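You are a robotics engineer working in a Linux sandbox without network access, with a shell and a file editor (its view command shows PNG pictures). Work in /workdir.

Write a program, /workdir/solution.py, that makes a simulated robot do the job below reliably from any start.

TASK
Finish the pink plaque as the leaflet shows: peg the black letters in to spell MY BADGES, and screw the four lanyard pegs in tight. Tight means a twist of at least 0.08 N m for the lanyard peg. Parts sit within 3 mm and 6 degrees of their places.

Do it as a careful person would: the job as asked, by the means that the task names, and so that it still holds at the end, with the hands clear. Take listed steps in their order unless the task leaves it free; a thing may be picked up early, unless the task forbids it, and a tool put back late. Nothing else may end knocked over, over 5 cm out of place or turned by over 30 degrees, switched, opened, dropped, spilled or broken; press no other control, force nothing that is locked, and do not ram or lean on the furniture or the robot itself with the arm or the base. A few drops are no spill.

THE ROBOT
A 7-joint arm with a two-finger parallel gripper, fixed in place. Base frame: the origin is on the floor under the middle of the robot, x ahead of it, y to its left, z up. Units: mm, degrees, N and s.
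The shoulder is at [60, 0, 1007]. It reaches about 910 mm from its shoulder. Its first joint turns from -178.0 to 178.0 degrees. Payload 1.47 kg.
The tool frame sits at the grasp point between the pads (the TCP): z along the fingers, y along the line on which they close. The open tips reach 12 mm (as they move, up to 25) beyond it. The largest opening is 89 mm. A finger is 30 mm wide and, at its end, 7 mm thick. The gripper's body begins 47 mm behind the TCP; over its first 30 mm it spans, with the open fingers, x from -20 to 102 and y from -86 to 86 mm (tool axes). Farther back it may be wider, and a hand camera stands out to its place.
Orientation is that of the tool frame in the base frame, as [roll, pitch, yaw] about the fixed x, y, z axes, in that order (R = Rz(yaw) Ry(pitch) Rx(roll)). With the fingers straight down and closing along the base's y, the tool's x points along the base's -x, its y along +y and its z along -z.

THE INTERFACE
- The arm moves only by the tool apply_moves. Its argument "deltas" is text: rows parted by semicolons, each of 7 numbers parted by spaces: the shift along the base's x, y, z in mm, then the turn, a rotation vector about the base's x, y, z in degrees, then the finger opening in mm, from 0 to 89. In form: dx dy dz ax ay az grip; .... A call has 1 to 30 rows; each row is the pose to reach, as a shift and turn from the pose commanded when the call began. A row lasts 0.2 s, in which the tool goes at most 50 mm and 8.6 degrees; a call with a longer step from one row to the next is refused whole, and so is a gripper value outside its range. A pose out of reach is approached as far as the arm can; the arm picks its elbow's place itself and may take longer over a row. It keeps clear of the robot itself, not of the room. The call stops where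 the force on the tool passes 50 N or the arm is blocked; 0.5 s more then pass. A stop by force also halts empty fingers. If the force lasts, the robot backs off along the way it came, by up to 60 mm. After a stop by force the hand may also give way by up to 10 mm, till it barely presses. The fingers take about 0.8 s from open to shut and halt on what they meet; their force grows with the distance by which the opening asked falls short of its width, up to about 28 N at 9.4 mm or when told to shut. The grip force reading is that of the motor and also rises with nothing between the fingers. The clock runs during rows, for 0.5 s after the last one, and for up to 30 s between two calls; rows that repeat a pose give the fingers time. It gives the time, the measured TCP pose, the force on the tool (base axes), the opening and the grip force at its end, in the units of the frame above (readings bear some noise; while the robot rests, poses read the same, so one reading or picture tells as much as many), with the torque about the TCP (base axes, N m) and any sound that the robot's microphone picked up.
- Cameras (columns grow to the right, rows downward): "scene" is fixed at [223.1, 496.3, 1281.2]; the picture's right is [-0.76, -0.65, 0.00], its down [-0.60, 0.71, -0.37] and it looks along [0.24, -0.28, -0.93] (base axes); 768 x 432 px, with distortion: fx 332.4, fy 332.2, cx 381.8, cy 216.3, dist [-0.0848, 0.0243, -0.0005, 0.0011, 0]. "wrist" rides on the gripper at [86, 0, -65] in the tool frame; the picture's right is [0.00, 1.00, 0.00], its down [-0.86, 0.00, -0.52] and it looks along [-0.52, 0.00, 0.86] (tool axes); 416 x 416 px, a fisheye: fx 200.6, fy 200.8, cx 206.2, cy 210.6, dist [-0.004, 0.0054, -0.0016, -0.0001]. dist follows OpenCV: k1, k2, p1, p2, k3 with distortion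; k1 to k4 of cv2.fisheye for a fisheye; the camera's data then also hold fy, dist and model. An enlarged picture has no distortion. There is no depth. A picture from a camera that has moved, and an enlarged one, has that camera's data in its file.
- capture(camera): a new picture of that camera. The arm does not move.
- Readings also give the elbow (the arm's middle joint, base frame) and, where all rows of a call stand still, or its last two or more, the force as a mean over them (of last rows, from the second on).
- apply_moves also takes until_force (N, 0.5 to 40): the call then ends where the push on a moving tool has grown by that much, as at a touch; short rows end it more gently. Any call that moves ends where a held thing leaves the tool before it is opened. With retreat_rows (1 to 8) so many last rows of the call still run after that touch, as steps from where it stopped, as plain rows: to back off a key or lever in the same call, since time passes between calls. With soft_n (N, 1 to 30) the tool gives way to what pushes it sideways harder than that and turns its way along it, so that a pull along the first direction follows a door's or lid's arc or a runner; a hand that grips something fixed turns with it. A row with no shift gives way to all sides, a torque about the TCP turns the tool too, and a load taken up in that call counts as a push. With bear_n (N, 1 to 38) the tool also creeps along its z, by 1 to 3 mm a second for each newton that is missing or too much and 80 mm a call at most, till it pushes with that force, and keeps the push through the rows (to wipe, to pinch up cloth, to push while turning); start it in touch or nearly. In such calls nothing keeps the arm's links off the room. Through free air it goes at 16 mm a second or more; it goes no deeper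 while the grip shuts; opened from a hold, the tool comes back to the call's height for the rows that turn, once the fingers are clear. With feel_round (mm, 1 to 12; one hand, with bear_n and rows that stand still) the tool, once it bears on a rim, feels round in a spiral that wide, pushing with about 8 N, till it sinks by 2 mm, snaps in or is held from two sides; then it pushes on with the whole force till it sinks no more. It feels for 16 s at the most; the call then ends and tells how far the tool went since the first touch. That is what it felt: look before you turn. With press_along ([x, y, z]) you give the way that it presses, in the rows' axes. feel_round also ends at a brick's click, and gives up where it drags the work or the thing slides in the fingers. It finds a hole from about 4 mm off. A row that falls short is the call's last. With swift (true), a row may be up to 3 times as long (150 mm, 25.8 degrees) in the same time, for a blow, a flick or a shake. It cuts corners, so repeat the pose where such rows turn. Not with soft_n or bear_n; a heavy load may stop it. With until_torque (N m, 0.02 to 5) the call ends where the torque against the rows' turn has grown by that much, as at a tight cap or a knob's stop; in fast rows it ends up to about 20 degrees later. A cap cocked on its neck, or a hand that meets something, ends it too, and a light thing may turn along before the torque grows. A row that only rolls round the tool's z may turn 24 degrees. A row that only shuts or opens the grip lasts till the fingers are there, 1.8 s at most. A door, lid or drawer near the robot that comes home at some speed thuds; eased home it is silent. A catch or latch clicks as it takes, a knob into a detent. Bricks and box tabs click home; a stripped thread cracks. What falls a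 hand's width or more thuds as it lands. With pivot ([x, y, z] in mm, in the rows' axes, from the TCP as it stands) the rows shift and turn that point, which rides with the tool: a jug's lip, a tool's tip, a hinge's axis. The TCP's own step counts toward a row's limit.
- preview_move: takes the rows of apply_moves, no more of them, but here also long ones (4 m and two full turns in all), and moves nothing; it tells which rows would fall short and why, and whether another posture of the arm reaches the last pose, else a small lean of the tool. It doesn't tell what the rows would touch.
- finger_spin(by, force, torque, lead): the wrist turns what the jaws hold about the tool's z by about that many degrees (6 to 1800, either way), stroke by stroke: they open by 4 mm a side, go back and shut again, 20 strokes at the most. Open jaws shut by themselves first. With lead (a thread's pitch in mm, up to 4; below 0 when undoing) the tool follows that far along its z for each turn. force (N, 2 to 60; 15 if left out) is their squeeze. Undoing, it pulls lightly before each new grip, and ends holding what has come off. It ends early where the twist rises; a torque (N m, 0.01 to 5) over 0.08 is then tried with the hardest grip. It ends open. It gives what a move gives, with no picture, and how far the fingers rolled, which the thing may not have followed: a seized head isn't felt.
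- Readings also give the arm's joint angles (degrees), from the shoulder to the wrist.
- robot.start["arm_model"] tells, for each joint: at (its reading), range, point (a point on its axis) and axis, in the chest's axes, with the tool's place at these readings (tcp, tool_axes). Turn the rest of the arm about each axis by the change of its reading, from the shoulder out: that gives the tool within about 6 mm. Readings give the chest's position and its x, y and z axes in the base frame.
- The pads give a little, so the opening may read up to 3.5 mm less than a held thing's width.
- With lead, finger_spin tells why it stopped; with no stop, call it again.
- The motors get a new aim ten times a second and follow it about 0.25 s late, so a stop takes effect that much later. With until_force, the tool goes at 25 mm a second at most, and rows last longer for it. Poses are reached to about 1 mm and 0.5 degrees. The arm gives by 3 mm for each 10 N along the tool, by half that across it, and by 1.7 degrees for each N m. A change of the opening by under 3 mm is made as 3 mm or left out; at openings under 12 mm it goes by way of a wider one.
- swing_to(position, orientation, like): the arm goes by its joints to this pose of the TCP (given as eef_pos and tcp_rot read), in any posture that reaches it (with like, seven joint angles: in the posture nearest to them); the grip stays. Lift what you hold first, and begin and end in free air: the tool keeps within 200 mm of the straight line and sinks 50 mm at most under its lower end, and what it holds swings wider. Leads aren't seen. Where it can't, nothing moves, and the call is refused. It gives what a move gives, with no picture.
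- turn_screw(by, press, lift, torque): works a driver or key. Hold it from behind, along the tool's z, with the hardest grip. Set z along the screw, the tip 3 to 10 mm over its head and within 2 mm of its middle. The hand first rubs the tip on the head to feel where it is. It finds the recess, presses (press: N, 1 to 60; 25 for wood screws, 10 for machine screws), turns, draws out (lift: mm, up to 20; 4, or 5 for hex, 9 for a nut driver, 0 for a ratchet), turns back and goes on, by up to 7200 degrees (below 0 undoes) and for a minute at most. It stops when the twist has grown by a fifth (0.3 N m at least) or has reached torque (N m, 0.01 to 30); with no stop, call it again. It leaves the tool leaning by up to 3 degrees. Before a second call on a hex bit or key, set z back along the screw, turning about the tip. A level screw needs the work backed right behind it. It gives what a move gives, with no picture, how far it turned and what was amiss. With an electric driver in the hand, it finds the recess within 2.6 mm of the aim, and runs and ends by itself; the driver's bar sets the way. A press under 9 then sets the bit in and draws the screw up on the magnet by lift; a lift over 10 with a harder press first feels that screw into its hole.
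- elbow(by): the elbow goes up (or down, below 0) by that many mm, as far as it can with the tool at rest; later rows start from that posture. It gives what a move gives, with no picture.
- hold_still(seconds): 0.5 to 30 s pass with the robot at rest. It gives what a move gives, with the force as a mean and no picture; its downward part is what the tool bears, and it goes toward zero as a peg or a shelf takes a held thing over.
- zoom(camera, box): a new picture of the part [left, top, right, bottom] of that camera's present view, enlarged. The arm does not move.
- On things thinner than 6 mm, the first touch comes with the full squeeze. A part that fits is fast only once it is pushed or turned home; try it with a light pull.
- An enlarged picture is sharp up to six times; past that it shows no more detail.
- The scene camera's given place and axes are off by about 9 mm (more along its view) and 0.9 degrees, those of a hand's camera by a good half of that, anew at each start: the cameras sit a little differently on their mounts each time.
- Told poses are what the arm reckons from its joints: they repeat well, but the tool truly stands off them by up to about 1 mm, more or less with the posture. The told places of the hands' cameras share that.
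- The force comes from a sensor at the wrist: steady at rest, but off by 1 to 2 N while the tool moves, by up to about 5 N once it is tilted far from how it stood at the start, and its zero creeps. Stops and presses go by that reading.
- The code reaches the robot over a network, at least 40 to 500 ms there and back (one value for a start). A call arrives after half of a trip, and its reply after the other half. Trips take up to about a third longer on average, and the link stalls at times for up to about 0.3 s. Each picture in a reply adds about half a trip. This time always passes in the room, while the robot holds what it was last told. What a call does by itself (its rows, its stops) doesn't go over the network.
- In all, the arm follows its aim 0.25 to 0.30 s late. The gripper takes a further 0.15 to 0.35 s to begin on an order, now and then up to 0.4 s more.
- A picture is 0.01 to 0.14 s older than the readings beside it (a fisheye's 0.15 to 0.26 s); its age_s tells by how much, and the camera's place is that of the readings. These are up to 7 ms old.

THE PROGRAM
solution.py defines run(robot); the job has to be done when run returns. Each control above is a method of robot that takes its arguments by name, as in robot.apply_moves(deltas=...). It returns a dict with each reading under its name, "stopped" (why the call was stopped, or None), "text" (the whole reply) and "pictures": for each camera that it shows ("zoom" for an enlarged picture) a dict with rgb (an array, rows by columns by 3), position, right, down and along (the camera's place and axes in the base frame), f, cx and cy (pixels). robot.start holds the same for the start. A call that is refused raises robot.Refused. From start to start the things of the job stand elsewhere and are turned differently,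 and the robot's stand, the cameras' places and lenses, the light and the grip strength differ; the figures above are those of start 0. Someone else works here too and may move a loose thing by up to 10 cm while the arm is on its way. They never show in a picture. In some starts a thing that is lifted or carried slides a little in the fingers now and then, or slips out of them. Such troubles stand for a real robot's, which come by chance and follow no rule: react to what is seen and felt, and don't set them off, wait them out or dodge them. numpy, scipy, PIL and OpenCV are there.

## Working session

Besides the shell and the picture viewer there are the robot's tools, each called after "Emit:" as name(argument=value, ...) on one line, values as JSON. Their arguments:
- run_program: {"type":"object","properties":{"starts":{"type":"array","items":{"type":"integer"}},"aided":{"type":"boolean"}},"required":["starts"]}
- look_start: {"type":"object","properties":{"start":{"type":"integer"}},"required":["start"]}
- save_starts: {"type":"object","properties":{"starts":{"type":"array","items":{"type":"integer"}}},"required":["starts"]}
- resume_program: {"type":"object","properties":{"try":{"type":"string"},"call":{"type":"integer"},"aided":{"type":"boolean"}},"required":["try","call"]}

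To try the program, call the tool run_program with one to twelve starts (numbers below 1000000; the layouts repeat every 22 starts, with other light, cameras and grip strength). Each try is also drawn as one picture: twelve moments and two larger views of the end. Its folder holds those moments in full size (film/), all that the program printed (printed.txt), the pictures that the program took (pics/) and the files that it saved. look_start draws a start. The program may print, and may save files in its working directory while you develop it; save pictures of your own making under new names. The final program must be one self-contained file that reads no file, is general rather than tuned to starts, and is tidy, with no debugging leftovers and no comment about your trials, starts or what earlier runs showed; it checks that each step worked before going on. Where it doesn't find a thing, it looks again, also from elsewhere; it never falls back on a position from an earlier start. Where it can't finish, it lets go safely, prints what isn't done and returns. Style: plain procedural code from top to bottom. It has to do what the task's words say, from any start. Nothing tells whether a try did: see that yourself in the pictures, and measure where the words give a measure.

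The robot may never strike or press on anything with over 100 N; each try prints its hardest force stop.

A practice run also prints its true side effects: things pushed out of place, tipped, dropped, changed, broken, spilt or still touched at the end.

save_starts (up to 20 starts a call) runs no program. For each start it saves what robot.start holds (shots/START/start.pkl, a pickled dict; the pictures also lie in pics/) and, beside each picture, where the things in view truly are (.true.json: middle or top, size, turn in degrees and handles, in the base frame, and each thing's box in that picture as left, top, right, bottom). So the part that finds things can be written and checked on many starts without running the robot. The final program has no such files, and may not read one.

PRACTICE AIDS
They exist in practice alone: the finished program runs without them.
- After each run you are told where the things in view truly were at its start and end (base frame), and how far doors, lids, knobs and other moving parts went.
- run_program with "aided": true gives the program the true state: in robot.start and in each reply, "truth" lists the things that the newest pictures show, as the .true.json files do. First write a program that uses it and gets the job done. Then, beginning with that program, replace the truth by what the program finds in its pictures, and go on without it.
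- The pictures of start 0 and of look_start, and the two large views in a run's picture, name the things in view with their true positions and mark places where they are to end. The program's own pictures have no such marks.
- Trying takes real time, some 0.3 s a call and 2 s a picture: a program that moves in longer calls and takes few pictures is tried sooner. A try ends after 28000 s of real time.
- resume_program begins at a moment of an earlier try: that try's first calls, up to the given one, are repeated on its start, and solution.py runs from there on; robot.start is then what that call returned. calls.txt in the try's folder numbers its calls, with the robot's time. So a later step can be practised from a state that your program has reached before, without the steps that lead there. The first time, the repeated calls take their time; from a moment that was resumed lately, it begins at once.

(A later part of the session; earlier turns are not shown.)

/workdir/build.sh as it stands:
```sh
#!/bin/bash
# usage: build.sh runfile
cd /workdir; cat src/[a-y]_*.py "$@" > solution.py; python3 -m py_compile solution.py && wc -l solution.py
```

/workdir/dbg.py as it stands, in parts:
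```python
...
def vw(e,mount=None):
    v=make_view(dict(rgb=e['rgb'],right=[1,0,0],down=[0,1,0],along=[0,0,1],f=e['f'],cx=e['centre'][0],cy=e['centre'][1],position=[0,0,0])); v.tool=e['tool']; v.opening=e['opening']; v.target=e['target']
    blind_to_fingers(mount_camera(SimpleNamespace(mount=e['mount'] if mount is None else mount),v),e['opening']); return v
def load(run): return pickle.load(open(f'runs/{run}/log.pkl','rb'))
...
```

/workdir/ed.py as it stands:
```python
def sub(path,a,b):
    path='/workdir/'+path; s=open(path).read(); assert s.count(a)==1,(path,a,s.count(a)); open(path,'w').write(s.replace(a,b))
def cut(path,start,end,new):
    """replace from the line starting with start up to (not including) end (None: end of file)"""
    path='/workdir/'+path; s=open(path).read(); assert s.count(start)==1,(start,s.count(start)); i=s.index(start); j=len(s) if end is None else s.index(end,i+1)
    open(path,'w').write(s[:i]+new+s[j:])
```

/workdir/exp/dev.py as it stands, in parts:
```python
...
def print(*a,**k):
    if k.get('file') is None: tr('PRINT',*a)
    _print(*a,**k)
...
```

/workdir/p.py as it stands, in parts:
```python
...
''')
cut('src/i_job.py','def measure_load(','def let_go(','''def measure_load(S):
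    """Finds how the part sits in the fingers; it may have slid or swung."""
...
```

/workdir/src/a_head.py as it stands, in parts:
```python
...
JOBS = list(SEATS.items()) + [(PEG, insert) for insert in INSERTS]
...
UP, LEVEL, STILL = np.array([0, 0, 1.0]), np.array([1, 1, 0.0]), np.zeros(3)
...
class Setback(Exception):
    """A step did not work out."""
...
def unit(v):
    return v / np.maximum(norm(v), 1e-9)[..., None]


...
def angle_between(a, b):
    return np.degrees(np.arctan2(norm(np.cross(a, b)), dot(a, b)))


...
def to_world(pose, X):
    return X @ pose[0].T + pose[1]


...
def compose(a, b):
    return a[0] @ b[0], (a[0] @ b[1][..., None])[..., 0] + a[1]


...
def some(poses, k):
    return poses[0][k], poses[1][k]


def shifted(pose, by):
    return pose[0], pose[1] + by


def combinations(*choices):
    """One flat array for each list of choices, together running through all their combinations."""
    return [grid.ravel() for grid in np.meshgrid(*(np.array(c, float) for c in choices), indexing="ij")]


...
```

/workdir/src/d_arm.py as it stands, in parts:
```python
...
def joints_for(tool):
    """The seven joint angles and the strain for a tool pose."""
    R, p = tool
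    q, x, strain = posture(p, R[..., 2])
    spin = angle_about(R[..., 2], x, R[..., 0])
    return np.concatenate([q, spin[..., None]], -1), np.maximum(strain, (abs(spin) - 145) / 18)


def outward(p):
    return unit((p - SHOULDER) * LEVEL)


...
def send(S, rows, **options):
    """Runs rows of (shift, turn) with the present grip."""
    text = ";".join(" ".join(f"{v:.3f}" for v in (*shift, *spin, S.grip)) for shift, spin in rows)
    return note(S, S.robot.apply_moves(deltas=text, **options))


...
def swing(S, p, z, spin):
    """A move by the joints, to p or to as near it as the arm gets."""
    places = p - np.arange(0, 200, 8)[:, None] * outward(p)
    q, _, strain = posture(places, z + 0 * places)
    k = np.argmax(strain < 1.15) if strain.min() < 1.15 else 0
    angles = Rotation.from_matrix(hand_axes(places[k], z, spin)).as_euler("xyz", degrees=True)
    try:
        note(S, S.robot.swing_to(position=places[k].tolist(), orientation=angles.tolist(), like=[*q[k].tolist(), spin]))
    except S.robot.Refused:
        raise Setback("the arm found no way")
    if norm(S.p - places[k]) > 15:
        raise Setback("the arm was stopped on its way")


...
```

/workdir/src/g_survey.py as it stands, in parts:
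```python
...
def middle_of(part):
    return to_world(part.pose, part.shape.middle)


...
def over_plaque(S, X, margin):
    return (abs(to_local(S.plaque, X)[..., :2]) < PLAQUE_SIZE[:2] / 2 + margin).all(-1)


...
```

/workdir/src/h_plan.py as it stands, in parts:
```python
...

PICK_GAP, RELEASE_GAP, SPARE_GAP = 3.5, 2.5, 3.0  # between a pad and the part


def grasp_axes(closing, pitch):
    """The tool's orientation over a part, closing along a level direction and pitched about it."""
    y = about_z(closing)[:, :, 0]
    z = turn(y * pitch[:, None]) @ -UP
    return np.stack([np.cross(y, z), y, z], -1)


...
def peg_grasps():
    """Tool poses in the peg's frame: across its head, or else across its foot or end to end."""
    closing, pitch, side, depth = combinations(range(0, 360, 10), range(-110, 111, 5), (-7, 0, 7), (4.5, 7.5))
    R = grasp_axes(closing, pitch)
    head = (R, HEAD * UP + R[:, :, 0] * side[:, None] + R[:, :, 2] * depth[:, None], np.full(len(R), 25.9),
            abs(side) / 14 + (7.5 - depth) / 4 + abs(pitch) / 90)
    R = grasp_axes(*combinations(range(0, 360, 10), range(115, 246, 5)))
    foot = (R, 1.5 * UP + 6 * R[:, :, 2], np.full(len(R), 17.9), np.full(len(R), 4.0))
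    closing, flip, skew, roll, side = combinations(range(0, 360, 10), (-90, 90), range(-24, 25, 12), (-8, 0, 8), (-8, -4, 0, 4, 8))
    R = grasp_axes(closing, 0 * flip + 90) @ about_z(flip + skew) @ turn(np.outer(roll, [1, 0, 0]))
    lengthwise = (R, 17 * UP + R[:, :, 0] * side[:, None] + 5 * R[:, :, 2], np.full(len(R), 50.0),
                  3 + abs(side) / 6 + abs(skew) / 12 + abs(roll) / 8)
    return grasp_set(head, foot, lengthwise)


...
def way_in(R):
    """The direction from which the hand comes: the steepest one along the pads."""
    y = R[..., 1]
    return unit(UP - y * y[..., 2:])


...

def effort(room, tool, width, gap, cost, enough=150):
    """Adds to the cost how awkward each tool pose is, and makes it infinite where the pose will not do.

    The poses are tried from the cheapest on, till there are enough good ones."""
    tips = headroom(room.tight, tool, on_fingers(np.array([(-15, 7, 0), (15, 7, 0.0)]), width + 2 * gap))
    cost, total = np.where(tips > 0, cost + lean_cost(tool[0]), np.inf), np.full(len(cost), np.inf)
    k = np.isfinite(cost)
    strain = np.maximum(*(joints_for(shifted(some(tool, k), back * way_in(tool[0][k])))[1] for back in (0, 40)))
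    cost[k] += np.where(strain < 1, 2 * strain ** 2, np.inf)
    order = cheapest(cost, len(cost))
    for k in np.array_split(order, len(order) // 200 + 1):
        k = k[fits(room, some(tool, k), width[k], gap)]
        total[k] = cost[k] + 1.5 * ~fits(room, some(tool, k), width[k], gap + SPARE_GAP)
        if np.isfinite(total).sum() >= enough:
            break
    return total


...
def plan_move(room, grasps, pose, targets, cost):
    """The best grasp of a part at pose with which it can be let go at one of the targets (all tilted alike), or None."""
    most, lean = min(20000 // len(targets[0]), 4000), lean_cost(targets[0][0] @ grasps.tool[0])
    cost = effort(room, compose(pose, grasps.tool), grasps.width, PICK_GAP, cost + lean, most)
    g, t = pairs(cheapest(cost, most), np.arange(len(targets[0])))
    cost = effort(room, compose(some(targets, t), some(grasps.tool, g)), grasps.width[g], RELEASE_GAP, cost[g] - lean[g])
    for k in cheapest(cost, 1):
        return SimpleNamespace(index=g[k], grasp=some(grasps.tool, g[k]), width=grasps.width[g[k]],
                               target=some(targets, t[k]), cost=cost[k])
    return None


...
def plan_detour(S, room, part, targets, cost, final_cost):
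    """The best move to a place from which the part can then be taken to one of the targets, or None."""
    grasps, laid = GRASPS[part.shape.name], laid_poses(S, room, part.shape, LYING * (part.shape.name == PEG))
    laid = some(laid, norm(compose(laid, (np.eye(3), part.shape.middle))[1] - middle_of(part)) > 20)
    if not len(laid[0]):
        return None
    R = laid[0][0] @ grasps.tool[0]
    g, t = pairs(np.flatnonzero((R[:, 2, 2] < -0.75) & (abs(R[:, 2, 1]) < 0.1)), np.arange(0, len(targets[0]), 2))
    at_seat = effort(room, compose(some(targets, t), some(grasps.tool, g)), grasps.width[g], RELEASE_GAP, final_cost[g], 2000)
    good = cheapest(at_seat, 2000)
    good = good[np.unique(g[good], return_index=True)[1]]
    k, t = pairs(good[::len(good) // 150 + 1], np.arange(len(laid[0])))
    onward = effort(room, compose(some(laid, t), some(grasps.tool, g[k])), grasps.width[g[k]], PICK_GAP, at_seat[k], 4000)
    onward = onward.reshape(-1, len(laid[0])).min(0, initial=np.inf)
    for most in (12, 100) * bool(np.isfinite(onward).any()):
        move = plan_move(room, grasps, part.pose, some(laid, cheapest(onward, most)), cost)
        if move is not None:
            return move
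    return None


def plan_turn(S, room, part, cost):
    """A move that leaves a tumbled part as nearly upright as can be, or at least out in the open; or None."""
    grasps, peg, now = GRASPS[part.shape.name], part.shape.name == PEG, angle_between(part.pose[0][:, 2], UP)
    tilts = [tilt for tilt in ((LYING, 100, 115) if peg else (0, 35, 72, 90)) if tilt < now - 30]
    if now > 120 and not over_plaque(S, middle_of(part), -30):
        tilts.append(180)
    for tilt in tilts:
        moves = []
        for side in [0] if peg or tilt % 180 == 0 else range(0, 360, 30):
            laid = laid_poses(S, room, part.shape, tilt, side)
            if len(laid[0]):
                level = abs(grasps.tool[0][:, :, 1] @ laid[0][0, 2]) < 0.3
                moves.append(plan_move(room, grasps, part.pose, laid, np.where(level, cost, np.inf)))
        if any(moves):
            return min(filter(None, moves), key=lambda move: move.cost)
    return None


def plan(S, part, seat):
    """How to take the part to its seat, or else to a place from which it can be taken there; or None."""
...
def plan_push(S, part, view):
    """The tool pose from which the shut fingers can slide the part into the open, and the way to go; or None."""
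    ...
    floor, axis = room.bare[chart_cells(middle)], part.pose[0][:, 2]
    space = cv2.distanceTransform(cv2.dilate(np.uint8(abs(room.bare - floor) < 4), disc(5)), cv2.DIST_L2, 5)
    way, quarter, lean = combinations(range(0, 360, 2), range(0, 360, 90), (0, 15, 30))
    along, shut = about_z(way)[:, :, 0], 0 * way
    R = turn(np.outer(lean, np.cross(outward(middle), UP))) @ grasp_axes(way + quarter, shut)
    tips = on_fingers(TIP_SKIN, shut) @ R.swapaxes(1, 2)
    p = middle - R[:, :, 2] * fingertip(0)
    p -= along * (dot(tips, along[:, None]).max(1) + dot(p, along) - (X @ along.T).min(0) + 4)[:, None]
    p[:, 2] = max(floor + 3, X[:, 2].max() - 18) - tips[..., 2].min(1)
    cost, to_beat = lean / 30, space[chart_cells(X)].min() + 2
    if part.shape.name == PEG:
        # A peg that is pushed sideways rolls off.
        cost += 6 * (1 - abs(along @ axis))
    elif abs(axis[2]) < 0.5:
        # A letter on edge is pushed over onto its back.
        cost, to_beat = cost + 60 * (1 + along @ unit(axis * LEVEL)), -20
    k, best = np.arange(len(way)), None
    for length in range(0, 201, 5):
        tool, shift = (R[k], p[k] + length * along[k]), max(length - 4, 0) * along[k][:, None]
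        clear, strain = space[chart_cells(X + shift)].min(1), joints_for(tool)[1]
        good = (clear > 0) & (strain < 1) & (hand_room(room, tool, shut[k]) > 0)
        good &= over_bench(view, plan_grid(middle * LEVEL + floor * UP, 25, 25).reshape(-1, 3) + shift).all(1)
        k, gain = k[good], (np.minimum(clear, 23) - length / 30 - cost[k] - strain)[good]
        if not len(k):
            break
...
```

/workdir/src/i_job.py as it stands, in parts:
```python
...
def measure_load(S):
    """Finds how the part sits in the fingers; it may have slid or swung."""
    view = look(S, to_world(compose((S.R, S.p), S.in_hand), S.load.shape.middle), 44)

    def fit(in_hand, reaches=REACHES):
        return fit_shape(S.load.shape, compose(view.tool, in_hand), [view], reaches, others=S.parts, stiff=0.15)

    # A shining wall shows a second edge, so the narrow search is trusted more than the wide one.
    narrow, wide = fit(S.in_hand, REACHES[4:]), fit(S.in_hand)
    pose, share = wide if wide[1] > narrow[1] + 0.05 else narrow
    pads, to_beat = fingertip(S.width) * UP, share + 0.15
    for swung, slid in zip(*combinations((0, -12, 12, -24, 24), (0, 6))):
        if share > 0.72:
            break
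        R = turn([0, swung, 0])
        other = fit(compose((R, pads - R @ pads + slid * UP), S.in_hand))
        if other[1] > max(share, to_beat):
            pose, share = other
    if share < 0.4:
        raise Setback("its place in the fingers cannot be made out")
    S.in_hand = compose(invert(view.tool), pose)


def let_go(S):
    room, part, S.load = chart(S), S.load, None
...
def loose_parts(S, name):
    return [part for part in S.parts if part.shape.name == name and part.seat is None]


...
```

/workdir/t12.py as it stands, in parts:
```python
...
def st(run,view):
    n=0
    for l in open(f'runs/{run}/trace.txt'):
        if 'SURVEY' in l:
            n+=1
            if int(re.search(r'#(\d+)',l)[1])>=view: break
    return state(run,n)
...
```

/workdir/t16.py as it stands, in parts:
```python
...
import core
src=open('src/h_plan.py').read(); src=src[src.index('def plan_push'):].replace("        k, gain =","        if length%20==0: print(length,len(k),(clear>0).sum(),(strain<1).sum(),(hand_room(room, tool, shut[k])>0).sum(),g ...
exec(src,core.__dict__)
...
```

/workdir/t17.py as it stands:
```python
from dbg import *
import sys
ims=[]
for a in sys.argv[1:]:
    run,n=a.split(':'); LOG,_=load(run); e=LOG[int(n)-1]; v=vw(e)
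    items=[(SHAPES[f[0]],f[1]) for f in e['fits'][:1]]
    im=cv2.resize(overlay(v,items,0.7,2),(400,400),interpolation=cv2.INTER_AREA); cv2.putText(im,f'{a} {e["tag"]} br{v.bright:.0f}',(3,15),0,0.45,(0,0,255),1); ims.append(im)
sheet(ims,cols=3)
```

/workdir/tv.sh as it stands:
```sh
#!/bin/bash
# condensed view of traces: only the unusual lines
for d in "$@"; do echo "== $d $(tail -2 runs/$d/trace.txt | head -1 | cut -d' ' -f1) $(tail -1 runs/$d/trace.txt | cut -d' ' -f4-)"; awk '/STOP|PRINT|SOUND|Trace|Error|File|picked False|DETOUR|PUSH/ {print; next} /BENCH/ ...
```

```bash
cd /workdir && ./tv.sh 021_start74; cut -c1-200 runs/021_start74/stops.txt | head -40; diff <(cat src/*.py) <(cat old/src_020/*.py) && echo same
```

```text
== 021_start74 [1766s real 3398 MB 370
[284s #49 c161] PRINT INJECT plaque [22.9, -27.0, 0.0]
[286s #49 c163] PRINT INJECT drop B [244.0, 448.0, 800.0] tilt 12.0
[292s #49 c165] PRINT Setback in seat_part: it slipped out of the fingers.
[310s #53 c176] SURVEY 4 ABDEGM*SY*lllll  [613.1, 273.3, 759.2]
[350s #58 c193] SURVEY 4 ABDEGM*SY*llll  [590.4, 300.1, 759.2]
[350s #58 c193] MOVE B DETOUR at [294.0, 466.0, 746.0] tilt 179.0 cost 6.5 w 57.1 theta 125.0 pitch -132.0 roll 0.0 q [47.0, 50.0, 0.0, 82.0, 36.0, 84.0, -144.0]
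[418s #64 c226] SURVEY 4 ABDEGM*SY*llll  [590.2, 299.9, 759.2]
[511s #67 c246] PRINT Setback in seat_part: it slipped out of the fingers.
[531s #71 c258] SURVEY 4 ABDEGM*SY*llll  [590.1, 300.3, 759.3]
[756s #106 c385] PRINT INJECT drop E [707.0, 208.0, 800.0] tilt 0.0
[761s #106 c387] PRINT Setback in seat_part: it slipped out of the fingers.
[777s #110 c398] SURVEY 4 A*B*D*E*G*M*SY*llll  [590.9, 300.1, 758.7]
[1234s #141 c539] MOVE lanyard peg DETOUR at [509.0, 22.0, 752.0] tilt 82.0 cost 1.1 w 25.9 theta 90.0 pitch -90.0 roll 0.0 q [3.0, 19.0, 0.0, 127.0, -2.0, 41.0, -8.
[1281s #147 c565] SURVEY 4 A*B*D*E*G*M*S*Y*lll*l*  [589.8, 298.7, 759.1]
[1466s #156 c616] MOVE lanyard peg DETOUR at [657.0, 24.0, 751.0] tilt 82.0 cost 5.3 w 50.0 theta -180.0 pitch 0.0 roll -82.0 q [3.0, 38.0, 0.0, 97.0, 0.0, 44.0, -13
[1517s #162 c642] SURVEY 4 A*B*D*E*G*M*S*Y*ll*l*l*  [588.0, 297.6, 758.7]
[1545s #165 c658] PRINT INJECT drop lanyard peg [621.0, 104.0, 817.0] tilt 51.0
[1549s #165 c660] PRINT Setback in seat_part: it slipped out of the fingers.
[1567s #169 c671] SURVEY 4 A*B*D*E*G*M*S*Y*ll*l*l*  [588.4, 297.6, 758.7]
[206s] stopped in row 10: the force on the tool changed by as much as was asked; the commanded pose now lies on the row's line, as far along as the tool got [0.2, 0.0, 0.6] [488.2, 454.5, 784.7] ['sen
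[252s] stopped in row 8: the force on the tool changed by as much as was asked; the commanded pose now lies on the row's line, as far along as the tool got [0.4, 0.1, 0.3] [525.8, 413.1, 785.2] ['send
[398s] stopped in row 11: the force on the tool changed by as much as was asked; the commanded pose now lies on the row's line, as far along as the tool got [0.9, 0.3, 0.4] [575.6, 40.8, 789.9] ['send
[573s] stopped in row 8: the force on the tool changed by as much as was asked; the commanded pose now lies on the row's line, as far along as the tool got [0.3, 0.5, 0.4] [570.8, 361.2, 785.9] ['send
[619s] stopped in row 9: the force on the tool changed by as much as was asked; the commanded pose now lies on the row's line, as far along as the tool got [0.5, 0.1, 0.4] [601.4, 326.3, 786.0] ['send
[667s] stopped in row 8: the force on the tool changed by as much as was asked; the commanded pose now lies on the row's line, as far along as the tool got [0.6, 0.5, 0.2] [639.8, 271.9, 784.7] ['send
[718s] stopped in row 9: the force on the tool changed by as much as was asked; the commanded pose now lies on the row's line, as far along as the tool got [0.3, 0.2, 0.6] [676.0, 243.4, 785.0] ['send
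[836s] stopped in row 7: the force on the tool changed by as much as was asked; the commanded pose now lies on the row's line, as far along as the tool got [0.2, 0.9, 0.0] [734.2, 177.2, 786.7] ['send
[901s] stopped in row 4: the force on the tool changed by as much as was asked; the commanded pose now lies on the row's line, as far along as the tool got [0.8, 0.7, 0.2] [443.3, 390.2, 819.1] ['send
[902s] stopped in row 3: the force on the tool changed by as much as was asked; the commanded pose now lies on the row's line, as far along as the tool got [0.7, 0.5, 0.5] [443.4, 390.3, 819.1] ['send
[910s] stopped in row 5: the force on the tool changed by as much as was asked; the commanded pose now lies on the row's line, as far along as the tool got [0.7, 0.3, 0.3] [449.7, 395.7, 816.2] ['send
[911s] stopped in row 3: the force on the tool changed by as much as was asked; the commanded pose now lies on the row's line, as far along as the tool got [0.6, 0.1, 0.8] [449.7, 395.7, 816.2] ['send
[1086s] stopped in row 4: the force on the tool changed by as much as was asked; the commanded pose now lies on the row's line, as far along as the tool got [1.2, 0.7, -0.3] [525.5, 289.5, 802.0] ['se
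[1087s] stopped in row 3: the force on the tool changed by as much as was asked; the commanded pose now lies on the row's line, as far along as the tool got [0.6, 0.8, -0.6] [525.5, 289.4, 802.0] ['se
[1092s] stopped in row 5: the force on the tool changed by as much as was asked; the commanded pose now lies on the row's line, as far along as the tool got [1.3, 1.5, 0.1] [533.0, 294.7, 799.2] ['sen
[1093s] stopped in row 3: the force on the tool changed by as much as was asked; the commanded pose now lies on the row's line, as far along as the tool got [1.3, 1.4, 0.1] [533.0, 294.7, 799.2] ['sen
[1261s] stopped in row 11: the force on the tool changed by as much as was asked; the commanded pose now lies on the row's line, as far along as the tool got [0.7, 0.8, 0.4] [582.0, 67.6, 785.9] ['sen
[1320s] stopped in row 3: the force on the tool changed by as much as was asked; the commanded pose now lies on the row's line, as far along as the tool got [0.9, 0.7, 0.1] [599.3, 211.9, 811.4] ['sen
[1321s] stopped in row 3: the force on the tool changed by as much as was asked; the commanded pose now lies on the row's line, as far along as the tool got [0.8, 0.5, 0.1] [599.4, 211.9, 811.4] ['sen
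[1330s] stopped in row 4: the force on the tool changed by as much as was asked; the commanded pose now lies on the row's line, as far along as the tool got [2.0, 1.2, -2.6] [605.8, 217.8, 808.6] ['se
[1331s] stopped in row 3: the force on the tool changed by as much as was asked; the commanded pose now lies on the row's line, as far along as the tool got [1.1, 0.6, -0.9] [605.8, 217.9, 808.6] ['se
[1498s] stopped in row 10: the force on the tool changed by as much as was asked; the commanded pose now lies on the row's line, as far along as the tool got [0.8, 0.9, 0.6] [587.3, 53.1, 785.2] ['sen
[1602s] stopped in row 4: the force on the tool changed by as much as was asked; the commanded pose now lies on the row's line, as far along as the tool got [1.1, 1.0, 0.2] [662.8, 129.1, 812.0] ['sen
[1603s] stopped in row 3: the force on the tool changed by as much as was asked; the commanded pose now lies on the row's line, as far along as the tool got [0.6, 0.9, 0.2] [662.8, 129.0, 812.0] ['sen
[1612s] stopped in row 5: the force on the tool changed by as much as was asked; the commanded pose now lies on the row's line, as far along as the tool got [1.1, 1.1, 0.1] [669.5, 135.3, 809.3] ['sen
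[1613s] stopped in row 3: the force on the tool changed by as much as was asked; the commanded pose now lies on the row's line, as far along as the tool got [1.0, 1.0, 0.1] [669.5, 135.3, 809.3] ['sen
same
```

```bash
cd /workdir && export OMP_NUM_THREADS=1 OPENBLAS_NUM_THREADS=1 && awk '$2>=626 && $2<=684' runs/020_start74/calls.txt | tr '\n' ';' | sed 's/apply_moves/am/g; s/swing_to/sw/g; s/ s / /g'; echo; python3 t17.py 020_start74:103 020_start74:104 020_start74:105 020_start74:106 020_start74:107 020_start74:109; python3 - <<'E'
import pickle,numpy as np
s=pickle.load(open('shots/0/start.pkl','rb')); print(s['arm_model'])
E
grep -h "held [A-Z]" runs/0{17,19,20,21}_start*/trace.txt | awk -F'[][,]' '{print $6}' | sort -n | sed -n '1,8p;$!{h;d}' | tr '\n' ' ' ; grep "held [A-Z]" runs/0{17,19,20,21}_start*/trace.txt | awk -F'[][,]' '$6>2.5 {print}'
```

```text
453 626.7 sw;454 627.9 am;455 628.0 zoom;456 630.7 am;457 632.3 sw;458 633.8 sw;459 635.4 sw;460 637.0 sw;461 638.5 sw;462 639.7 am;463 639.8 zoom;464 647.5 am;465 647.5 zoom;466 649.4 am;467 651.4 am;468 653.3 am;469 654.5 am;470 655.3 am;471 656.2 am;472 657.9 sw;473 659.6 sw;474 661.3 sw;475 662.9 sw;476 664.6 sw;477 665.9 am;478 666.0 zoom;479 666.2 zoom;480 667.8 am;481 667.8 zoom;482 669.2 am;483 670.4 am;484 671.7 am;485 672.9 am;486 674.8 am;487 676.1 am;488 678.4 am;489 680.4 am;490 682.4 am;491 682.5 zoom;492 682.8 zoom;
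{'at': [65.62, -27.83, 0.26, 138.63, 0.15, 69.24, -114.19], 'range': [[-175.0, 175.0], [-116.0, 118.0], [-175.0, 175.0], [-3.0, 181.0], [-175.0, 175.0], [-95.0, 178.0], [-175.0, 175.0]], 'point': [[60.0, 0.0, 0.0], [60.0, 0.0, 0.0], [3.5, -124.6, 259.1], [22.5, -82.2, 283.6], [164.8, 235.0, 234.4], [164.8, 235.0, 234.4], [195.9, 304.3, 137.4]], 'axis': [[0.0, 0.0, 1.0], [-0.9108, 0.4128, 0.0], [-0.1927, -0.4252, 0.8844], [-0.9125, 0.4091, -0.0021], [0.3832, 0.8527, -0.3551], [-0.9121, 0.41, 0.0003], [-0.0006, -0.0005, -1.0]], 'slides': [False, False, False, False, False, False, False], 'tcp': [195.8, 304.2, -12.4], 'tool_axes': [[-1.0, 0.0002, 0.0006], [0.0002, 1.0, -0.0005], [-0.0006, -0.0005, -1.0]]}
 -3.8  -2.2  -1.2  -1.1  -1.1  -1.1  -1.0  -1.0 runs/020_start74/trace.txt:[666s #105 c373]    held S 1.0 d [0.2, -0.9, 6.4] ang 2.2
runs/020_start86/trace.txt:[275s #41 c141]    held Y 1.0 d [1.4, -0.7, 3.5] ang 1.5
runs/020_start86/trace.txt:[638s #95 c345]    held S 1.0 d [0.3, -0.4, 2.7] ang 1.9
```

View /workdir/v/m.png

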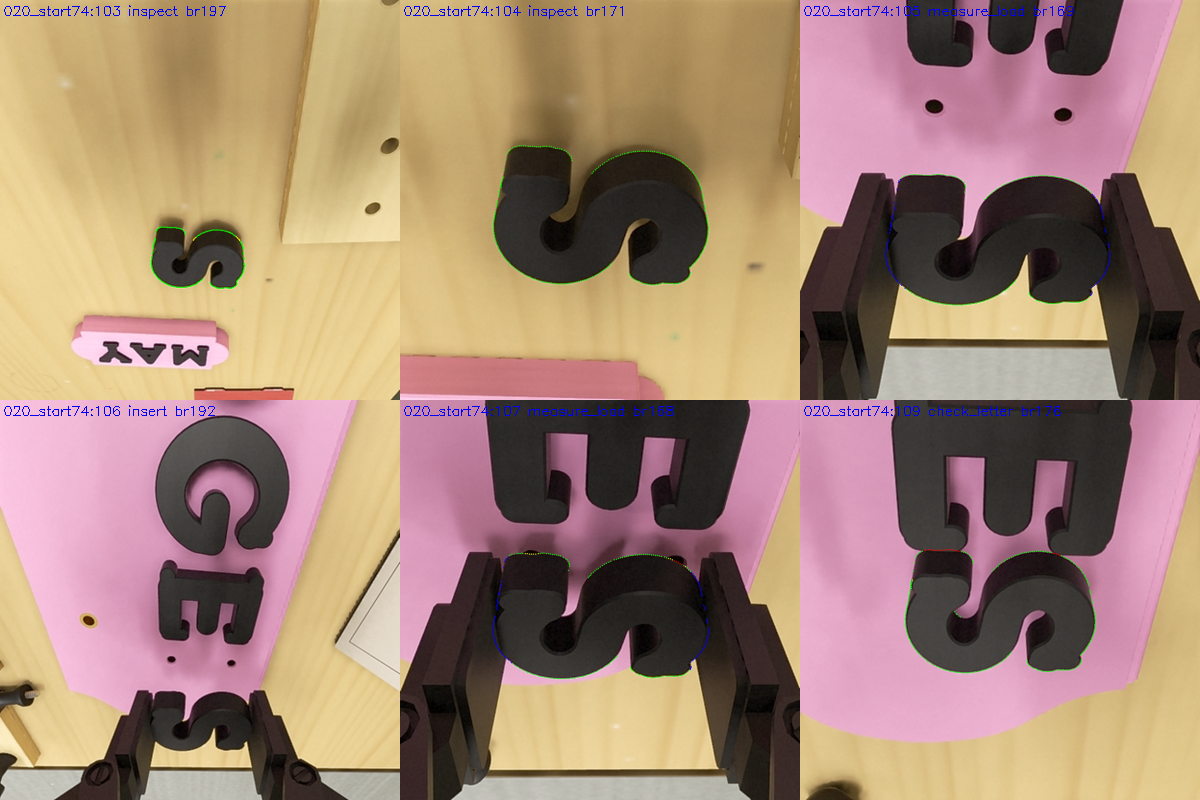

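```bash
cd /workdir && for r in 020_start74 021_start74 020_start69 020_start86; do echo $r; awk '{ if ($4=="finger_spin") printf "%d:%.1f ", $1, $2-t; t=$2 } END {print ""}' runs/$r/calls.txt; done
python3 - <<'E'
import numpy as np
for r in ('020_start74',):
    L=[l.split() for l in open(f'/workdir/runs/{r}/calls.txt')]; t=np.array([float(l[1]) for l in L]); k=[l[3] for l in L]; d=np.diff(t,prepend=0)
    # runs of swings whose inner members differ in length
    i=0
    while i<len(L):
        if k[i]=='swing_to':
            j=i
            while j<len(L) and k[j]=='swing_to': j+=1
            dd=d[i:j]
            if len(dd)>2 and np.ptp(dd[1:])>0.35: print(i+1,t[i],dd.round(1),k[j],round(d[j],1))
            i=j
        else: i+=1
E
```

```text
020_start74
558:62.8 559:46.5 616:62.7 617:47.1 708:63.2 709:46.5 802:62.1 803:47.6 
021_start74
614:62.7 615:47.1 671:63.3 672:46.7 763:63.6 764:47.2 887:62.9 888:47.6 
020_start69
994:61.0 995:46.9 1049:61.3 1050:46.1 1105:61.6 1106:46.5 1159:61.5 1160:46.7 
020_start86
519:62.3 520:46.9 571:63.5 572:55.1 627:62.0 628:46.9 757:62.8 758:46.5 
125 170.5 [1.2 1.8 1.1] apply_moves 2.0
234 329.3 [1.6 2.2 1.4] apply_moves 2.0
247 348.9 [1.1 1.8 1.1 1.8] apply_moves 1.3
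514 709.5 [1.3 1.3 2.  1.3] apply_moves 2.0
```

```bash
cd /workdir && cat > solution.py <<'E'
def run(robot):
    print(robot.start["clock"], robot.start["stopped"], robot.start["eef_pos"], robot.start["ft_force"])
E
```

```text
(no output)
```

Emit:
resume_program(try="020_start74", call=490, aided=true)

```text
start 74: the program ran to its end; ended at 682 s after 0 calls; force stops 0; side effects: none; picture: runs/022_start74/film.png
truly, at the start (base frame, mm): pink badge plaque middle [590.0, 301.0, 750.0], turned -48.0 degrees; thick letter m middle [387.0, 257.0, 758.0], turned -51.0 degrees; thick letter y middle [490.0, 154.0, 758.0], turned -55.0 degrees; thick letter b middle [129.0, 485.0, 747.0], turned 33.0 degrees; thick letter a middle [393.0, 134.0, 749.0], turned -142.0 degrees; thick letter d middle [459.0, 84.0, 748.0], turned -59.0 degrees; thick letter g middle [152.0, 397.0, 750.0], turned -107.0 degrees; thick letter e middle [346.0, 189.0, 750.0], turned -60.0 degrees; thick letter s middle [255.0, 506.0, 750.0], turned 127.0 degrees; lanyard peg middle [661.0, 31.0, 751.0], turned -24.0 degrees; lanyard peg middle [516.0, 24.0, 751.0], turned -37.0 degrees; lanyard peg middle [786.0, 29.0, 751.0], turned -20.0 degrees; lanyard peg middle [695.0, -53.0, 772.0], turned -49.0 degrees; drying strip middle [412.0, 231.0, 748.0], turned -45.0 degrees
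truly, at the end (base frame, mm): pink badge plaque middle [591.0, 301.0, 750.0], turned -48.0 degrees; thick letter m middle [489.0, 455.0, 761.0], turned -48.0 degrees; thick letter y middle [526.0, 413.0, 761.0], turned -49.0 degrees; thick letter b middle [573.0, 360.0, 761.0], turned -49.0 degrees; thick letter a middle [607.0, 321.0, 761.0], turned -49.0 degrees; thick letter d middle [642.0, 282.0, 761.0], turned -48.0 degrees; thick letter g middle [675.0, 245.0, 761.0], turned -49.0 degrees; thick letter e middle [707.0, 209.0, 761.0], turned -48.0 degrees; thick letter s middle [737.0, 175.0, 761.0], turned -49.0 degrees; lanyard peg middle [661.0, 31.0, 751.0], turned -24.0 degrees; lanyard peg middle [516.0, 24.0, 751.0], turned -37.0 degrees; lanyard peg middle [786.0, 29.0, 751.0], turned -20.0 degrees; lanyard peg middle [695.0, -53.0, 772.0], turned -49.0 degrees; drying block middle [660.0, -51.0, 748.0], turned -49.0 degrees; plaque leaflet middle [744.0, 469.0, 873.0], turned -51.0 degrees; drying strip middle [412.0, 231.0, 748.0], turned -45.0 degrees
truly, parts that move: red gift box right inner wall turns from 90 (shut) to 0 (open) degrees: 0 at the start, 0 to 0 on the way, 0 at the end; red gift box right wall top turns from 90 (shut) to 0 (open) degrees: 0 at the start, 0 to 0 on the way, 0 at the end; red gift box right outer wall turns from 90 (shut) to 0 (open) degrees: 0 at the start, 0 to 0 on the way, 0 at the end; red gift box right front ear turns from 90 (shut) to 0 (open) degrees: -0 at the start, -0 to -0 on the way, -0 at the end; red gift box right back ear turns from 90 (shut) to 0 (open) degrees: 0 at the start, 0 to 0 on the way, 0 at the end
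682.4 None [734.2, 177.4, 828.4] [1.0, 0.6, -0.3]
```

```bash
cd /workdir && ls runs/022_start74 runs/022_start74/pics | head -20; wc -l runs/022_start74/calls.txt; tail -3 runs/022_start74/calls.txt; ls runs/020_start74/pics | wc -l; ls runs/020_start74/pics | tail -4; ./build.sh
```

```text
runs/022_start74:
calls.txt
film
film.png
printed.txt
solution.py
490 runs/022_start74/calls.txt
488 678.4 s apply_moves
489 680.4 s apply_moves
490 682.4 s apply_moves
332
877_zoom.json
877_zoom.png
881_zoom.json
881_zoom.png
1802 solution.pyls: cannot access 'runs/022_start74/pics': No such file or directory
```

```bash
cd /workdir && python3 - <<'E'
import glob,os,json
for r in ('020_start74','021_start74'):
    L=[l.split() for l in open(f'runs/{r}/calls.txt')]; z=[int(l[0]) for l in L if l[3]=='zoom']
    p=sorted(int(os.path.basename(f).split('_')[0]) for f in glob.glob(f'runs/{r}/pics/*_zoom.png'))
    print(r,len(z),len(p)); last=0; prev=0
    for a,b in zip(z,p):
        if b-a!=last: print('  between calls',prev,a,'t',L[a-1][1],'offset +',b-a-last,' '.join(l[3][:2] for l in L[prev:a-1])); last=b-a
        prev=a
print(open(sorted(glob.glob('runs/020_start74/pics/*.json'))[-1]).read()[:600])
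E
```

```text
020_start74 164 164
  between calls 4 8 t 7.0 offset + 1 sw sw ap
  between calls 11 15 t 14.1 offset + 1 sw sw ap
  between calls 15 19 t 19.9 offset + 1 sw sw ap
  between calls 19 23 t 25.7 offset + 1 sw sw ap
  between calls 23 26 t 30.5 offset + 1 sw ap
  between calls 30 36 t 41.2 offset + 1 sw sw sw sw ap
  between calls 36 41 t 47.7 offset + 1 sw sw sw ap
  between calls 41 44 t 50.7 offset + 1 sw ap
  between calls 48 53 t 59.3 offset + 1 sw sw sw ap
  between calls 53 56 t 62.7 offset + 1 sw ap
  between calls 56 60 t 67.8 offset + 1 sw sw ap
  between calls 60 64 t 71.6 offset + 1 sw sw ap
  between calls 64 71 t 82.1 offset + 1 ap sw sw sw sw ap
  between calls 71 75 t 85.9 offset + 1 sw sw ap
  between calls 75 79 t 89.4 offset + 1 sw sw ap
  between calls 83 87 t 98.6 offset + 1 sw sw ap
  between calls 87 91 t 104.0 offset + 1 sw sw ap
  between calls 91 95 t 108.4 offset + 1 sw sw ap
  between calls 99 103 t 117.0 offset + 1 sw sw ap
  between calls 103 107 t 120.5 offset + 1 sw sw ap
  between calls 111 115 t 128.8 offset + 1 sw sw ap
  between calls 115 119 t 132.7 offset + 1 sw sw ap
  between calls 123 129 t 175.5 offset + 1 ap sw sw sw ap
  between calls 129 134 t 184.0 offset + 1 ap sw sw ap
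  between calls 136 146 t 200.9 offset + 2 ap ap ap ap ap ap sw sw ap
  between calls 149 158 t 216.0 offset + 1 ap ap ap ap ap ap ap ap
  between calls 159 164 t 223.2 offset + 1 ap sw sw ap
  between calls 170 172 t 238.1 offset + 1 ap
  between calls 172 185 t 258.2 offset + 1 ap ap ap ap ap sw ap ap ap ap sw ap
  between calls 191 194 t 267.7 offset + 1 sw ap
  between calls 199 204 t 289.6 offset + 1 ap sw sw ap
  between calls 206 217 t 307.6 offset + 1 ap ap ap ap ap ap sw sw sw ap
  between calls 220 226 t 318.9 offset + 1 ap ap ap ap ap
  between calls 232 238 t 335.0 offset + 1 ap sw sw sw ap
  between calls 240 252 t 355.1 offset + 1 ap ap ap ap ap ap sw sw sw sw ap
  between calls 264 269 t 374.5 offset + 1 ap sw sw ap
  between calls 276 287 t 400.8 offset + 1 ap ap ap ap ap ap sw sw sw ap
  between calls 290 299 t 416.5 offset + 1 ap ap ap ap ap ap ap ap
  between calls 306 311 t 432.9 offset + 1 ap sw sw ap
  between calls 313 329 t 461.7 offset + 1 ap ap ap ap ap ap sw sw ap ap ap ap sw sw ap
  between calls 345 352 t 488.4 offset + 1 ap sw sw sw sw ap
  between calls 354 370 t 516.6 offset + 1 ap ap ap ap ap ap sw sw ap ap ap ap sw sw ap
  between calls 384 389 t 543.2 offset + 1 ap sw sw ap
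  between calls 404 413 t 575.2 offset + 1 ap ap ap ap ap ap ap ap
  between calls 427 437 t 607.3 offset + 1 ap ap ap ap ap sw sw sw ap
  between calls 450 455 t 628.0 offset + 1 ap sw sw ap
  between calls 465 478 t 666.0 offset + 1 ap ap ap ap ap ap sw sw sw sw sw ap
  between calls 504 508 t 699.0 offset + 1 sw sw ap
  between calls 521 532 t 737.2 offset + 1 ap ap ap ap ap sw sw sw sw ap
  between calls 554 562 t 881.2 offset + 2 ap ap ap fi fi ap ap
  between calls 589 598 t 932.3 offset + 1 ap ap ap ap ap ap ap ap
  between calls 612 620 t 1072.5 offset + 1 ap ap ap fi fi ap ap
  between calls 620 625 t 1078.8 offset + 1 ap sw sw ap
  between calls 657 662 t 1135.7 offset + 1 ap sw sw ap
  between calls 704 712 t 1305.2 offset + 1 ap ap ap fi fi ap ap
  between calls 724 740 t 1345.7 offset + 1 ap ap ap ap ap ap sw ap ap ap ap ap sw sw ap
  between calls 776 785 t 1402.3 offset + 1 ap ap ap ap ap ap ap ap
  between calls 798 806 t 1539.8 offset + 1 ap ap ap fi fi ap ap
021_start74 182 182
  between calls 4 8 t 6.8 offset + 1 sw sw ap
  between calls 11 15 t 13.7 offset + 1 sw sw ap
  between calls 15 19 t 18.1 offset + 1 sw sw ap
  between calls 19 23 t 23.8 offset + 1 sw sw ap
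  between calls 26 30 t 32.6 offset + 1 sw sw ap
  between calls 30 36 t 41.0 offset + 2 sw sw sw sw ap
  between calls 41 44 t 49.0 offset + 1 sw ap
  between calls 44 48 t 52.9 offset + 1 sw sw ap
  between calls 48 53 t 57.8 offset + 1 sw sw sw ap
  between calls 56 60 t 66.3 offset + 1 sw sw ap
  between calls 60 64 t 70.2 offset + 1 sw sw ap
  between calls 64 71 t 81.3 offset + 2 ap sw sw sw sw ap
  between calls 75 79 t 90.4 offset + 1 sw sw ap
  between calls 79 83 t 94.4 offset + 1 sw sw ap
  between calls 83 87 t 99.5 offset + 1 sw sw ap
  between calls 91 95 t 107.6 offset + 1 sw sw ap
  between calls 95 99 t 112.1 offset + 1 sw sw ap
  between calls 99 103 t 117.0 offset + 1 sw sw ap
  between calls 107 111 t 125.5 offset + 1 sw sw ap
  between calls 115 119 t 132.7 offset + 1 sw sw ap
  between calls 123 129 t 173.8 offset + 1 ap sw sw sw ap
  between calls 129 134 t 182.1 offset + 1 ap sw sw ap
  between calls 136 145 t 198.1 offset + 2 ap ap ap ap ap sw sw ap
  between calls 148 156 t 212.2 offset + 1 ap ap ap ap ap ap ap
  between calls 162 168 t 226.8 offset + 1 ap sw sw sw ap
  between calls 170 179 t 242.6 offset + 1 ap ap ap ap ap sw sw ap
  between calls 182 191 t 257.6 offset + 1 ap ap ap ap ap ap ap ap
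  between calls 192 197 t 263.1 offset + 1 ap sw sw ap
  between calls 203 205 t 275.7 offset + 1 ap
  between calls 205 220 t 300.3 offset + 1 ap ap ap ap ap ap sw ap ap ap ap sw sw ap
  between calls 226 229 t 310.1 offset + 1 sw ap
  between calls 229 235 t 330.2 offset + 1 ap sw sw sw ap
  between calls 244 248 t 345.6 offset + 1 sw sw ap
  between calls 251 258 t 373.2 offset + 1 ap sw sw sw sw ap
  between calls 260 281 t 410.0 offset + 2 ap ap ap ap ap ap sw sw sw sw ap ap ap ap ap sw sw sw sw ap
  between calls 290 296 t 454.2 offset + 1 ap sw sw sw ap
  between calls 302 304 t 496.5 offset + 1 ap
  between calls 320 323 t 524.2 offset + 1 sw ap
  between calls 338 340 t 552.7 offset + 1 ap
  between calls 361 366 t 585.0 offset + 1 ap sw sw ap
  between calls 386 395 t 625.0 offset + 1 ap ap ap ap ap ap ap ap
  between calls 409 419 t 660.0 offset + 1 ap ap ap ap ap ap sw sw ap
  between calls 435 442 t 688.1 offset + 1 ap sw sw sw sw ap
  between calls 459 468 t 724.3 offset + 1 ap ap ap ap ap ap ap ap
  between calls 482 499 t 768.8 offset + 1 ap ap ap ap ap ap sw sw sw ap ap ap ap sw sw ap
  between calls 515 523 t 799.1 offset + 1 ap sw sw sw sw sw ap
  between calls 541 550 t 841.7 offset + 1 ap ap ap ap ap ap ap ap
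  between calls 580 591 t 896.8 offset + 1 ap ap ap ap ap sw sw sw sw ap
  between calls 610 618 t 1037.4 offset + 1 ap ap ap fi fi ap ap
  between calls 618 623 t 1043.8 offset + 1 ap sw sw ap
  between calls 654 667 t 1110.0 offset + 1 ap ap ap ap ap ap ap sw sw sw sw ap
  between calls 667 675 t 1227.8 offset + 1 ap ap ap fi fi ap ap
  between calls 680 685 t 1242.0 offset + 1 ap sw sw ap
  between calls 723 736 t 1313.0 offset + 1 ap ap ap ap ap ap sw sw sw sw sw ap
  between calls 759 767 t 1460.6 offset + 1 ap ap ap fi fi ap ap
  between calls 779 795 t 1508.2 offset + 1 ap ap ap ap ap ap sw ap ap ap ap ap sw sw ap
  between calls 834 837 t 1564.1 offset + 1 sw ap
  between calls 883 891 t 1742.6 offset + 1 ap ap ap fi fi ap ap
{"position": [415.2, 426.7, 980.2], "right": [-0.9032, -0.4292, 0.0012], "down": [-0.4237, 0.892, 0.1578], "along": [-0.0688, 0.1421, -0.9875], "f": 296.8, "cx": 263.6, "cy": 268.6, "age_s": 0.229}
```

```bash
cd /workdir && export OMP_NUM_THREADS=1 OPENBLAS_NUM_THREADS=1 && sed -n 1,36p runs/020_start86/trace.txt | grep -v "plaque \[" | cut -c1-190; python3 t17.py 020_start86:32 020_start86:33 020_start86:39 020_start86:40 020_start86:41
```

```text
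[36s #8 c24] mount [1.99, 0.62, 0.89, -0.29, 0.44, -0.08] [583.8, 326.2, 758.8]
[106s #22 c68]    fit G 0.86 d [0.0, 0.0, 0.0] ang 0.2
[106s #22 c68]    fit B 0.77 d [0.0, -0.0, 0.0] ang 0.1
[106s #22 c68]    fit E 0.78 d [0.0, 0.0, 0.0] ang 0.1
[106s #22 c68]    fit M 1.0 d [-0.0, -0.0, 0.0] ang 0.0
[106s #22 c68]    fit S 0.94 d [-0.0, -0.0, -0.1] ang 0.1
[106s #22 c68]    fit Y 0.86 d [0.0, -0.0, -0.0] ang 0.3
[106s #22 c68]    fit D 0.62 d [-0.8, 0.6, -3.2] ang 7.3
[106s #22 c68]    fit l 0.99 d [-0.0, 0.0, -0.0] ang 0.0
[106s #22 c68]    fit l 0.82 d [-0.0, -0.0, -0.0] ang 0.1
[106s #22 c68]    fit A 0.65 d [0.1, 0.2, -4.2] ang 9.7
[106s #22 c68]    fit l 0.78 d [0.0, -0.0, 0.0] ang 0.1
[106s #22 c68]    fit l 1.0 d [0.0, 0.0, -0.0] ang 0.0
[106s #22 c68]    fit l 0.78 d [0.0, -0.0, 0.0] ang 0.1
[106s #22 c68] SURVEY 14 ABDEGMSYllll [] True [584.1, 326.2, 758.8]
[106s #22 c68] BENCH ABDEGMSYllll ['strip', 'block'] True
[144s #23 c73] MOVE M final at [387.0, 257.0, 761.0] tilt 0.0 cost -1.0 w 47.6 theta 0.0 pitch 0.0 roll 0.0 q [38.0, 10.0, 0.0, 140.0, -0.0, 30.0, -0.0]
[152s #24 c77]    fit M 1.0 d [-0.2, -0.1, 0.7] ang 0.8
[156s #25 c78]    fit M 0.99 d [0.1, -0.0, 0.3] ang 0.2
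[165s #25 c83]   picked True w 47.5 of 47.6
[169s #26 c86]    held M 1.0 d [-0.1, -0.6, -0.7] ang 0.4
[172s #28 c87]    held M 1.0 d [-0.0, -0.0, -0.1] ang 0.1
[181s #28 c93]   touch [0.0, 0.0, 0.0] -> -0.12 F [-0.1, 0.3, 0.1]
[187s #30 c96]    fit M 0.99 d [-0.2, 0.2, 0.6] ang 0.4
[187s #30 c96]   OK M [0.6, 0.5, 0.3]
[195s #31 c100] MOVE Y final at [445.0, 89.0, 752.0] tilt 13.0 cost 0.1 w 51.6 theta 90.0 pitch 0.0 roll 0.0 q [10.0, 15.0, 0.0, 134.0, 10.0, 43.0, -135.0]
[206s #32 c105]    fit Y 1.0 d [0.2, -0.6, 0.8] ang 1.6
[210s #33 c106]    fit Y 1.0 d [0.0, -0.1, -0.6] ang 0.6
[215s #33 c108]   STOP in pick_up short by [1.4, 0.4, 2.7] F [-0.2, -0.3, 0.1]
[215s #33 c108] PRINT Setback in seat_part: the hand met something.
[233s #37 c118]    fit Y 0.89 d [-0.1, 0.0, -0.0] ang 0.4
[233s #37 c118] SURVEY 4 ABDEGM*SYllll ['strip', 'block'] True [583.6, 326.3, 758.6]
```

View /workdir/v/m.png

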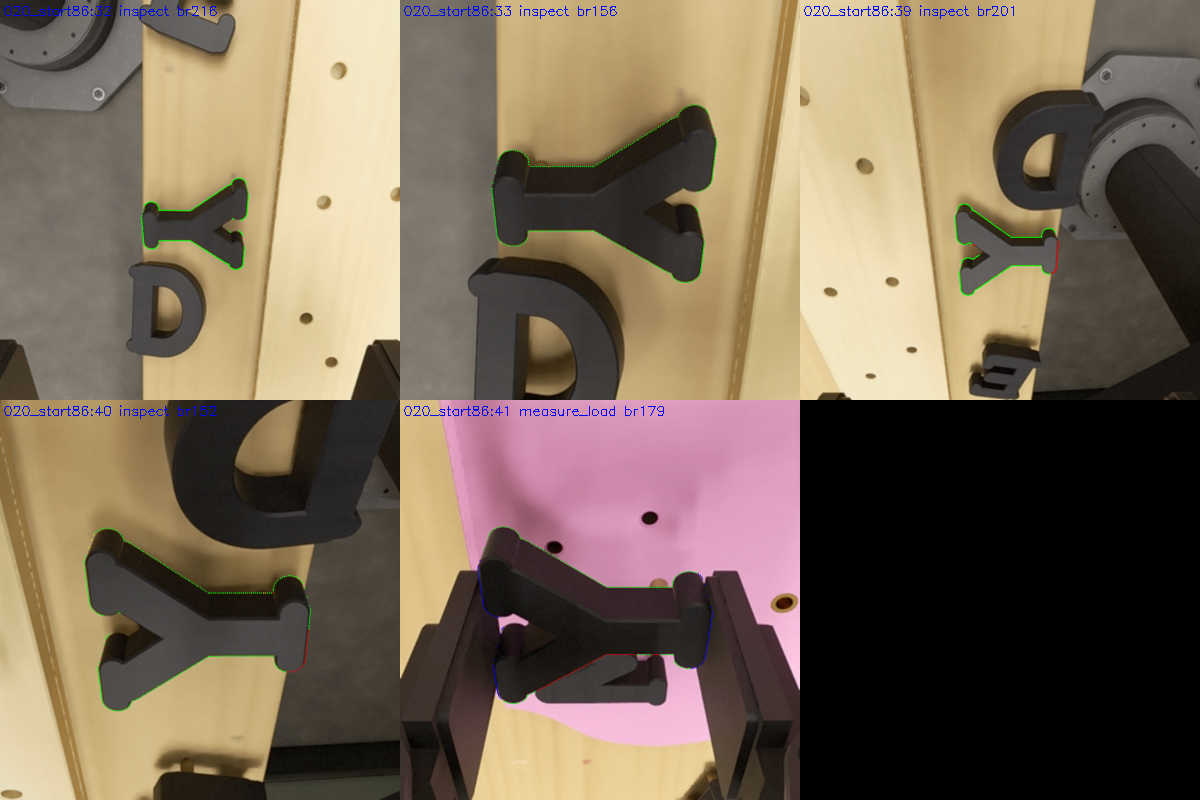

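```bash
cd /workdir && export OMP_NUM_THREADS=1 OPENBLAS_NUM_THREADS=1 && python3 - <<'E'
from ed import *
sub('src/i_job.py',"""    if share < 0.4:
        raise Setback("its place in the fingers cannot be made out")
""","""    if share < 0.4:
        # Against a dark background little of the outline shows: enough to bear out a place, but not to find one.
        pose, share = narrow
    if share < 0.25:
        raise Setback("its place in the fingers cannot be made out")
""")
sub('src/h_plan.py',"""PICK_GAP, RELEASE_GAP, SPARE_GAP = 3.5, 2.5, 3.0  # between a pad and the part
""","""PICK_GAP, RELEASE_GAP, SPARE_GAP = 3.5, 2.5, 3.0  # between a pad and the part
SPARE_REACH = 12.0  # for a part that sits a little askew in the fingers
""")
sub('src/h_plan.py',"def effort(room, tool, width, gap, cost, enough=150):","def effort(room, tool, width, gap, cost, enough=150, reach=0.0):")
sub('src/h_plan.py',"""    strain = np.maximum(*(joints_for(shifted(some(tool, k), back * way_in(tool[0][k])))[1] for back in (0, 40)))
""","""    farther = shifted(some(tool, k), reach * outward(tool[1][k]))
    strain = np.maximum(*(joints_for(shifted(farther, back * way_in(tool[0][k])))[1] for back in (0, 40)))
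""")
sub('src/h_plan.py',"""    cost = effort(room, compose(some(targets, t), some(grasps.tool, g)), grasps.width[g], RELEASE_GAP, cost[g] - lean[g])
""","""    tools = compose(some(targets, t), some(grasps.tool, g))
    cost = effort(room, tools, grasps.width[g], RELEASE_GAP, cost[g] - lean[g], reach=SPARE_REACH)
""")
sub('src/h_plan.py',"""    at_seat = effort(room, compose(some(targets, t), some(grasps.tool, g)), grasps.width[g], RELEASE_GAP, final_cost[g], 2000)
""","""    tools = compose(some(targets, t), some(grasps.tool, g))
    at_seat = effort(room, tools, grasps.width[g], RELEASE_GAP, final_cost[g], 2000, SPARE_REACH)
""")
sub('src/h_plan.py',"""    R = grasp_axes(*combinations(range(0, 360, 10), range(115, 246, 5)))
    foot = (R, 1.5 * UP + 6 * R[:, :, 2], np.full(len(R), 17.9), np.full(len(R), 4.0))
""","""    closing, pitch, depth = combinations(range(0, 360, 10), range(115, 246, 5), (3.5, 6))
    R = grasp_axes(closing, pitch)
    foot = (R, 1.5 * UP + R[:, :, 2] * depth[:, None], np.full(len(R), 17.9), 7 - depth / 2)
""")
sub('src/h_plan.py',"""    if now > 120 and not over_plaque(S, middle_of(part), -30):
        tilts.append(180)
""","""    if now > 100 and not over_plaque(S, middle_of(part), -30):
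        tilts.append(180 if now > 135 else 115)
""")
sub('src/h_plan.py',"""        # A letter on edge is pushed over onto its back.
        cost, to_beat = cost + 60 * (1 + along @ unit(axis * LEVEL)), -20
""","""        # A letter on edge is pushed over, onto its back if that can be done.
        facing = along @ unit(axis * LEVEL)
        cost, to_beat = cost + 60 * (1 - abs(facing)) + 25 * (facing > 0), -40
""")
sub('src/h_plan.py',"X[:, 2].max() - 18)","X[:, 2].max() - 12)")
E
cat > t21.py <<'E'
from t12 import *
for run,view,job,look_no in (('020_start83',182,11,184),('020_start79',122,7,124)):
    S=st(run,view); name,seat=JOBS[job]; part=loose_parts(S,name)[0]
    t=time.time(); m=plan(S,part,seat); print(run,m and (m.final,m.width,angle_between(m.target[0][:,2],UP),to_world(m.target,part.shape.middle).round()),time.time()-t)
    LOG,_=load(run); r=plan_push(S,part,vw(LOG[look_no-1])); print('push',r and (r[0][1].round(1),r[1].round(1)),'axis',part.pose[0][:,2].round(2),'top',to_world(part.pose,part.shape.cloud)[:,2].max())
E
python3 t21.py; grep -n "max() - 1" old/src_019/h_plan.py old/src_020/h_plan.py
```

```text
020_start83 (False, np.float64(17.9), np.float64(115.0), array([519., 196., 773.])) 0.3982095718383789
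push None axis [-0.04 -0.88 -0.47] top 775.9503591350672
020_start79 None 2.468520402908325
push (array([476.4, 333.9, 787.1]), array([-11.2, -16.6,   0. ])) axis [-0.57 -0.82 -0.  ] top 774.9682284207596
old/src_019/h_plan.py:221:    p[:, 2] = max(floor + 3, X[:, 2].max() - 18) - tips[..., 2].min(1)
old/src_020/h_plan.py:226:    p[:, 2] = max(floor + 3, X[:, 2].max() - 18) - tips[..., 2].min(1)
```

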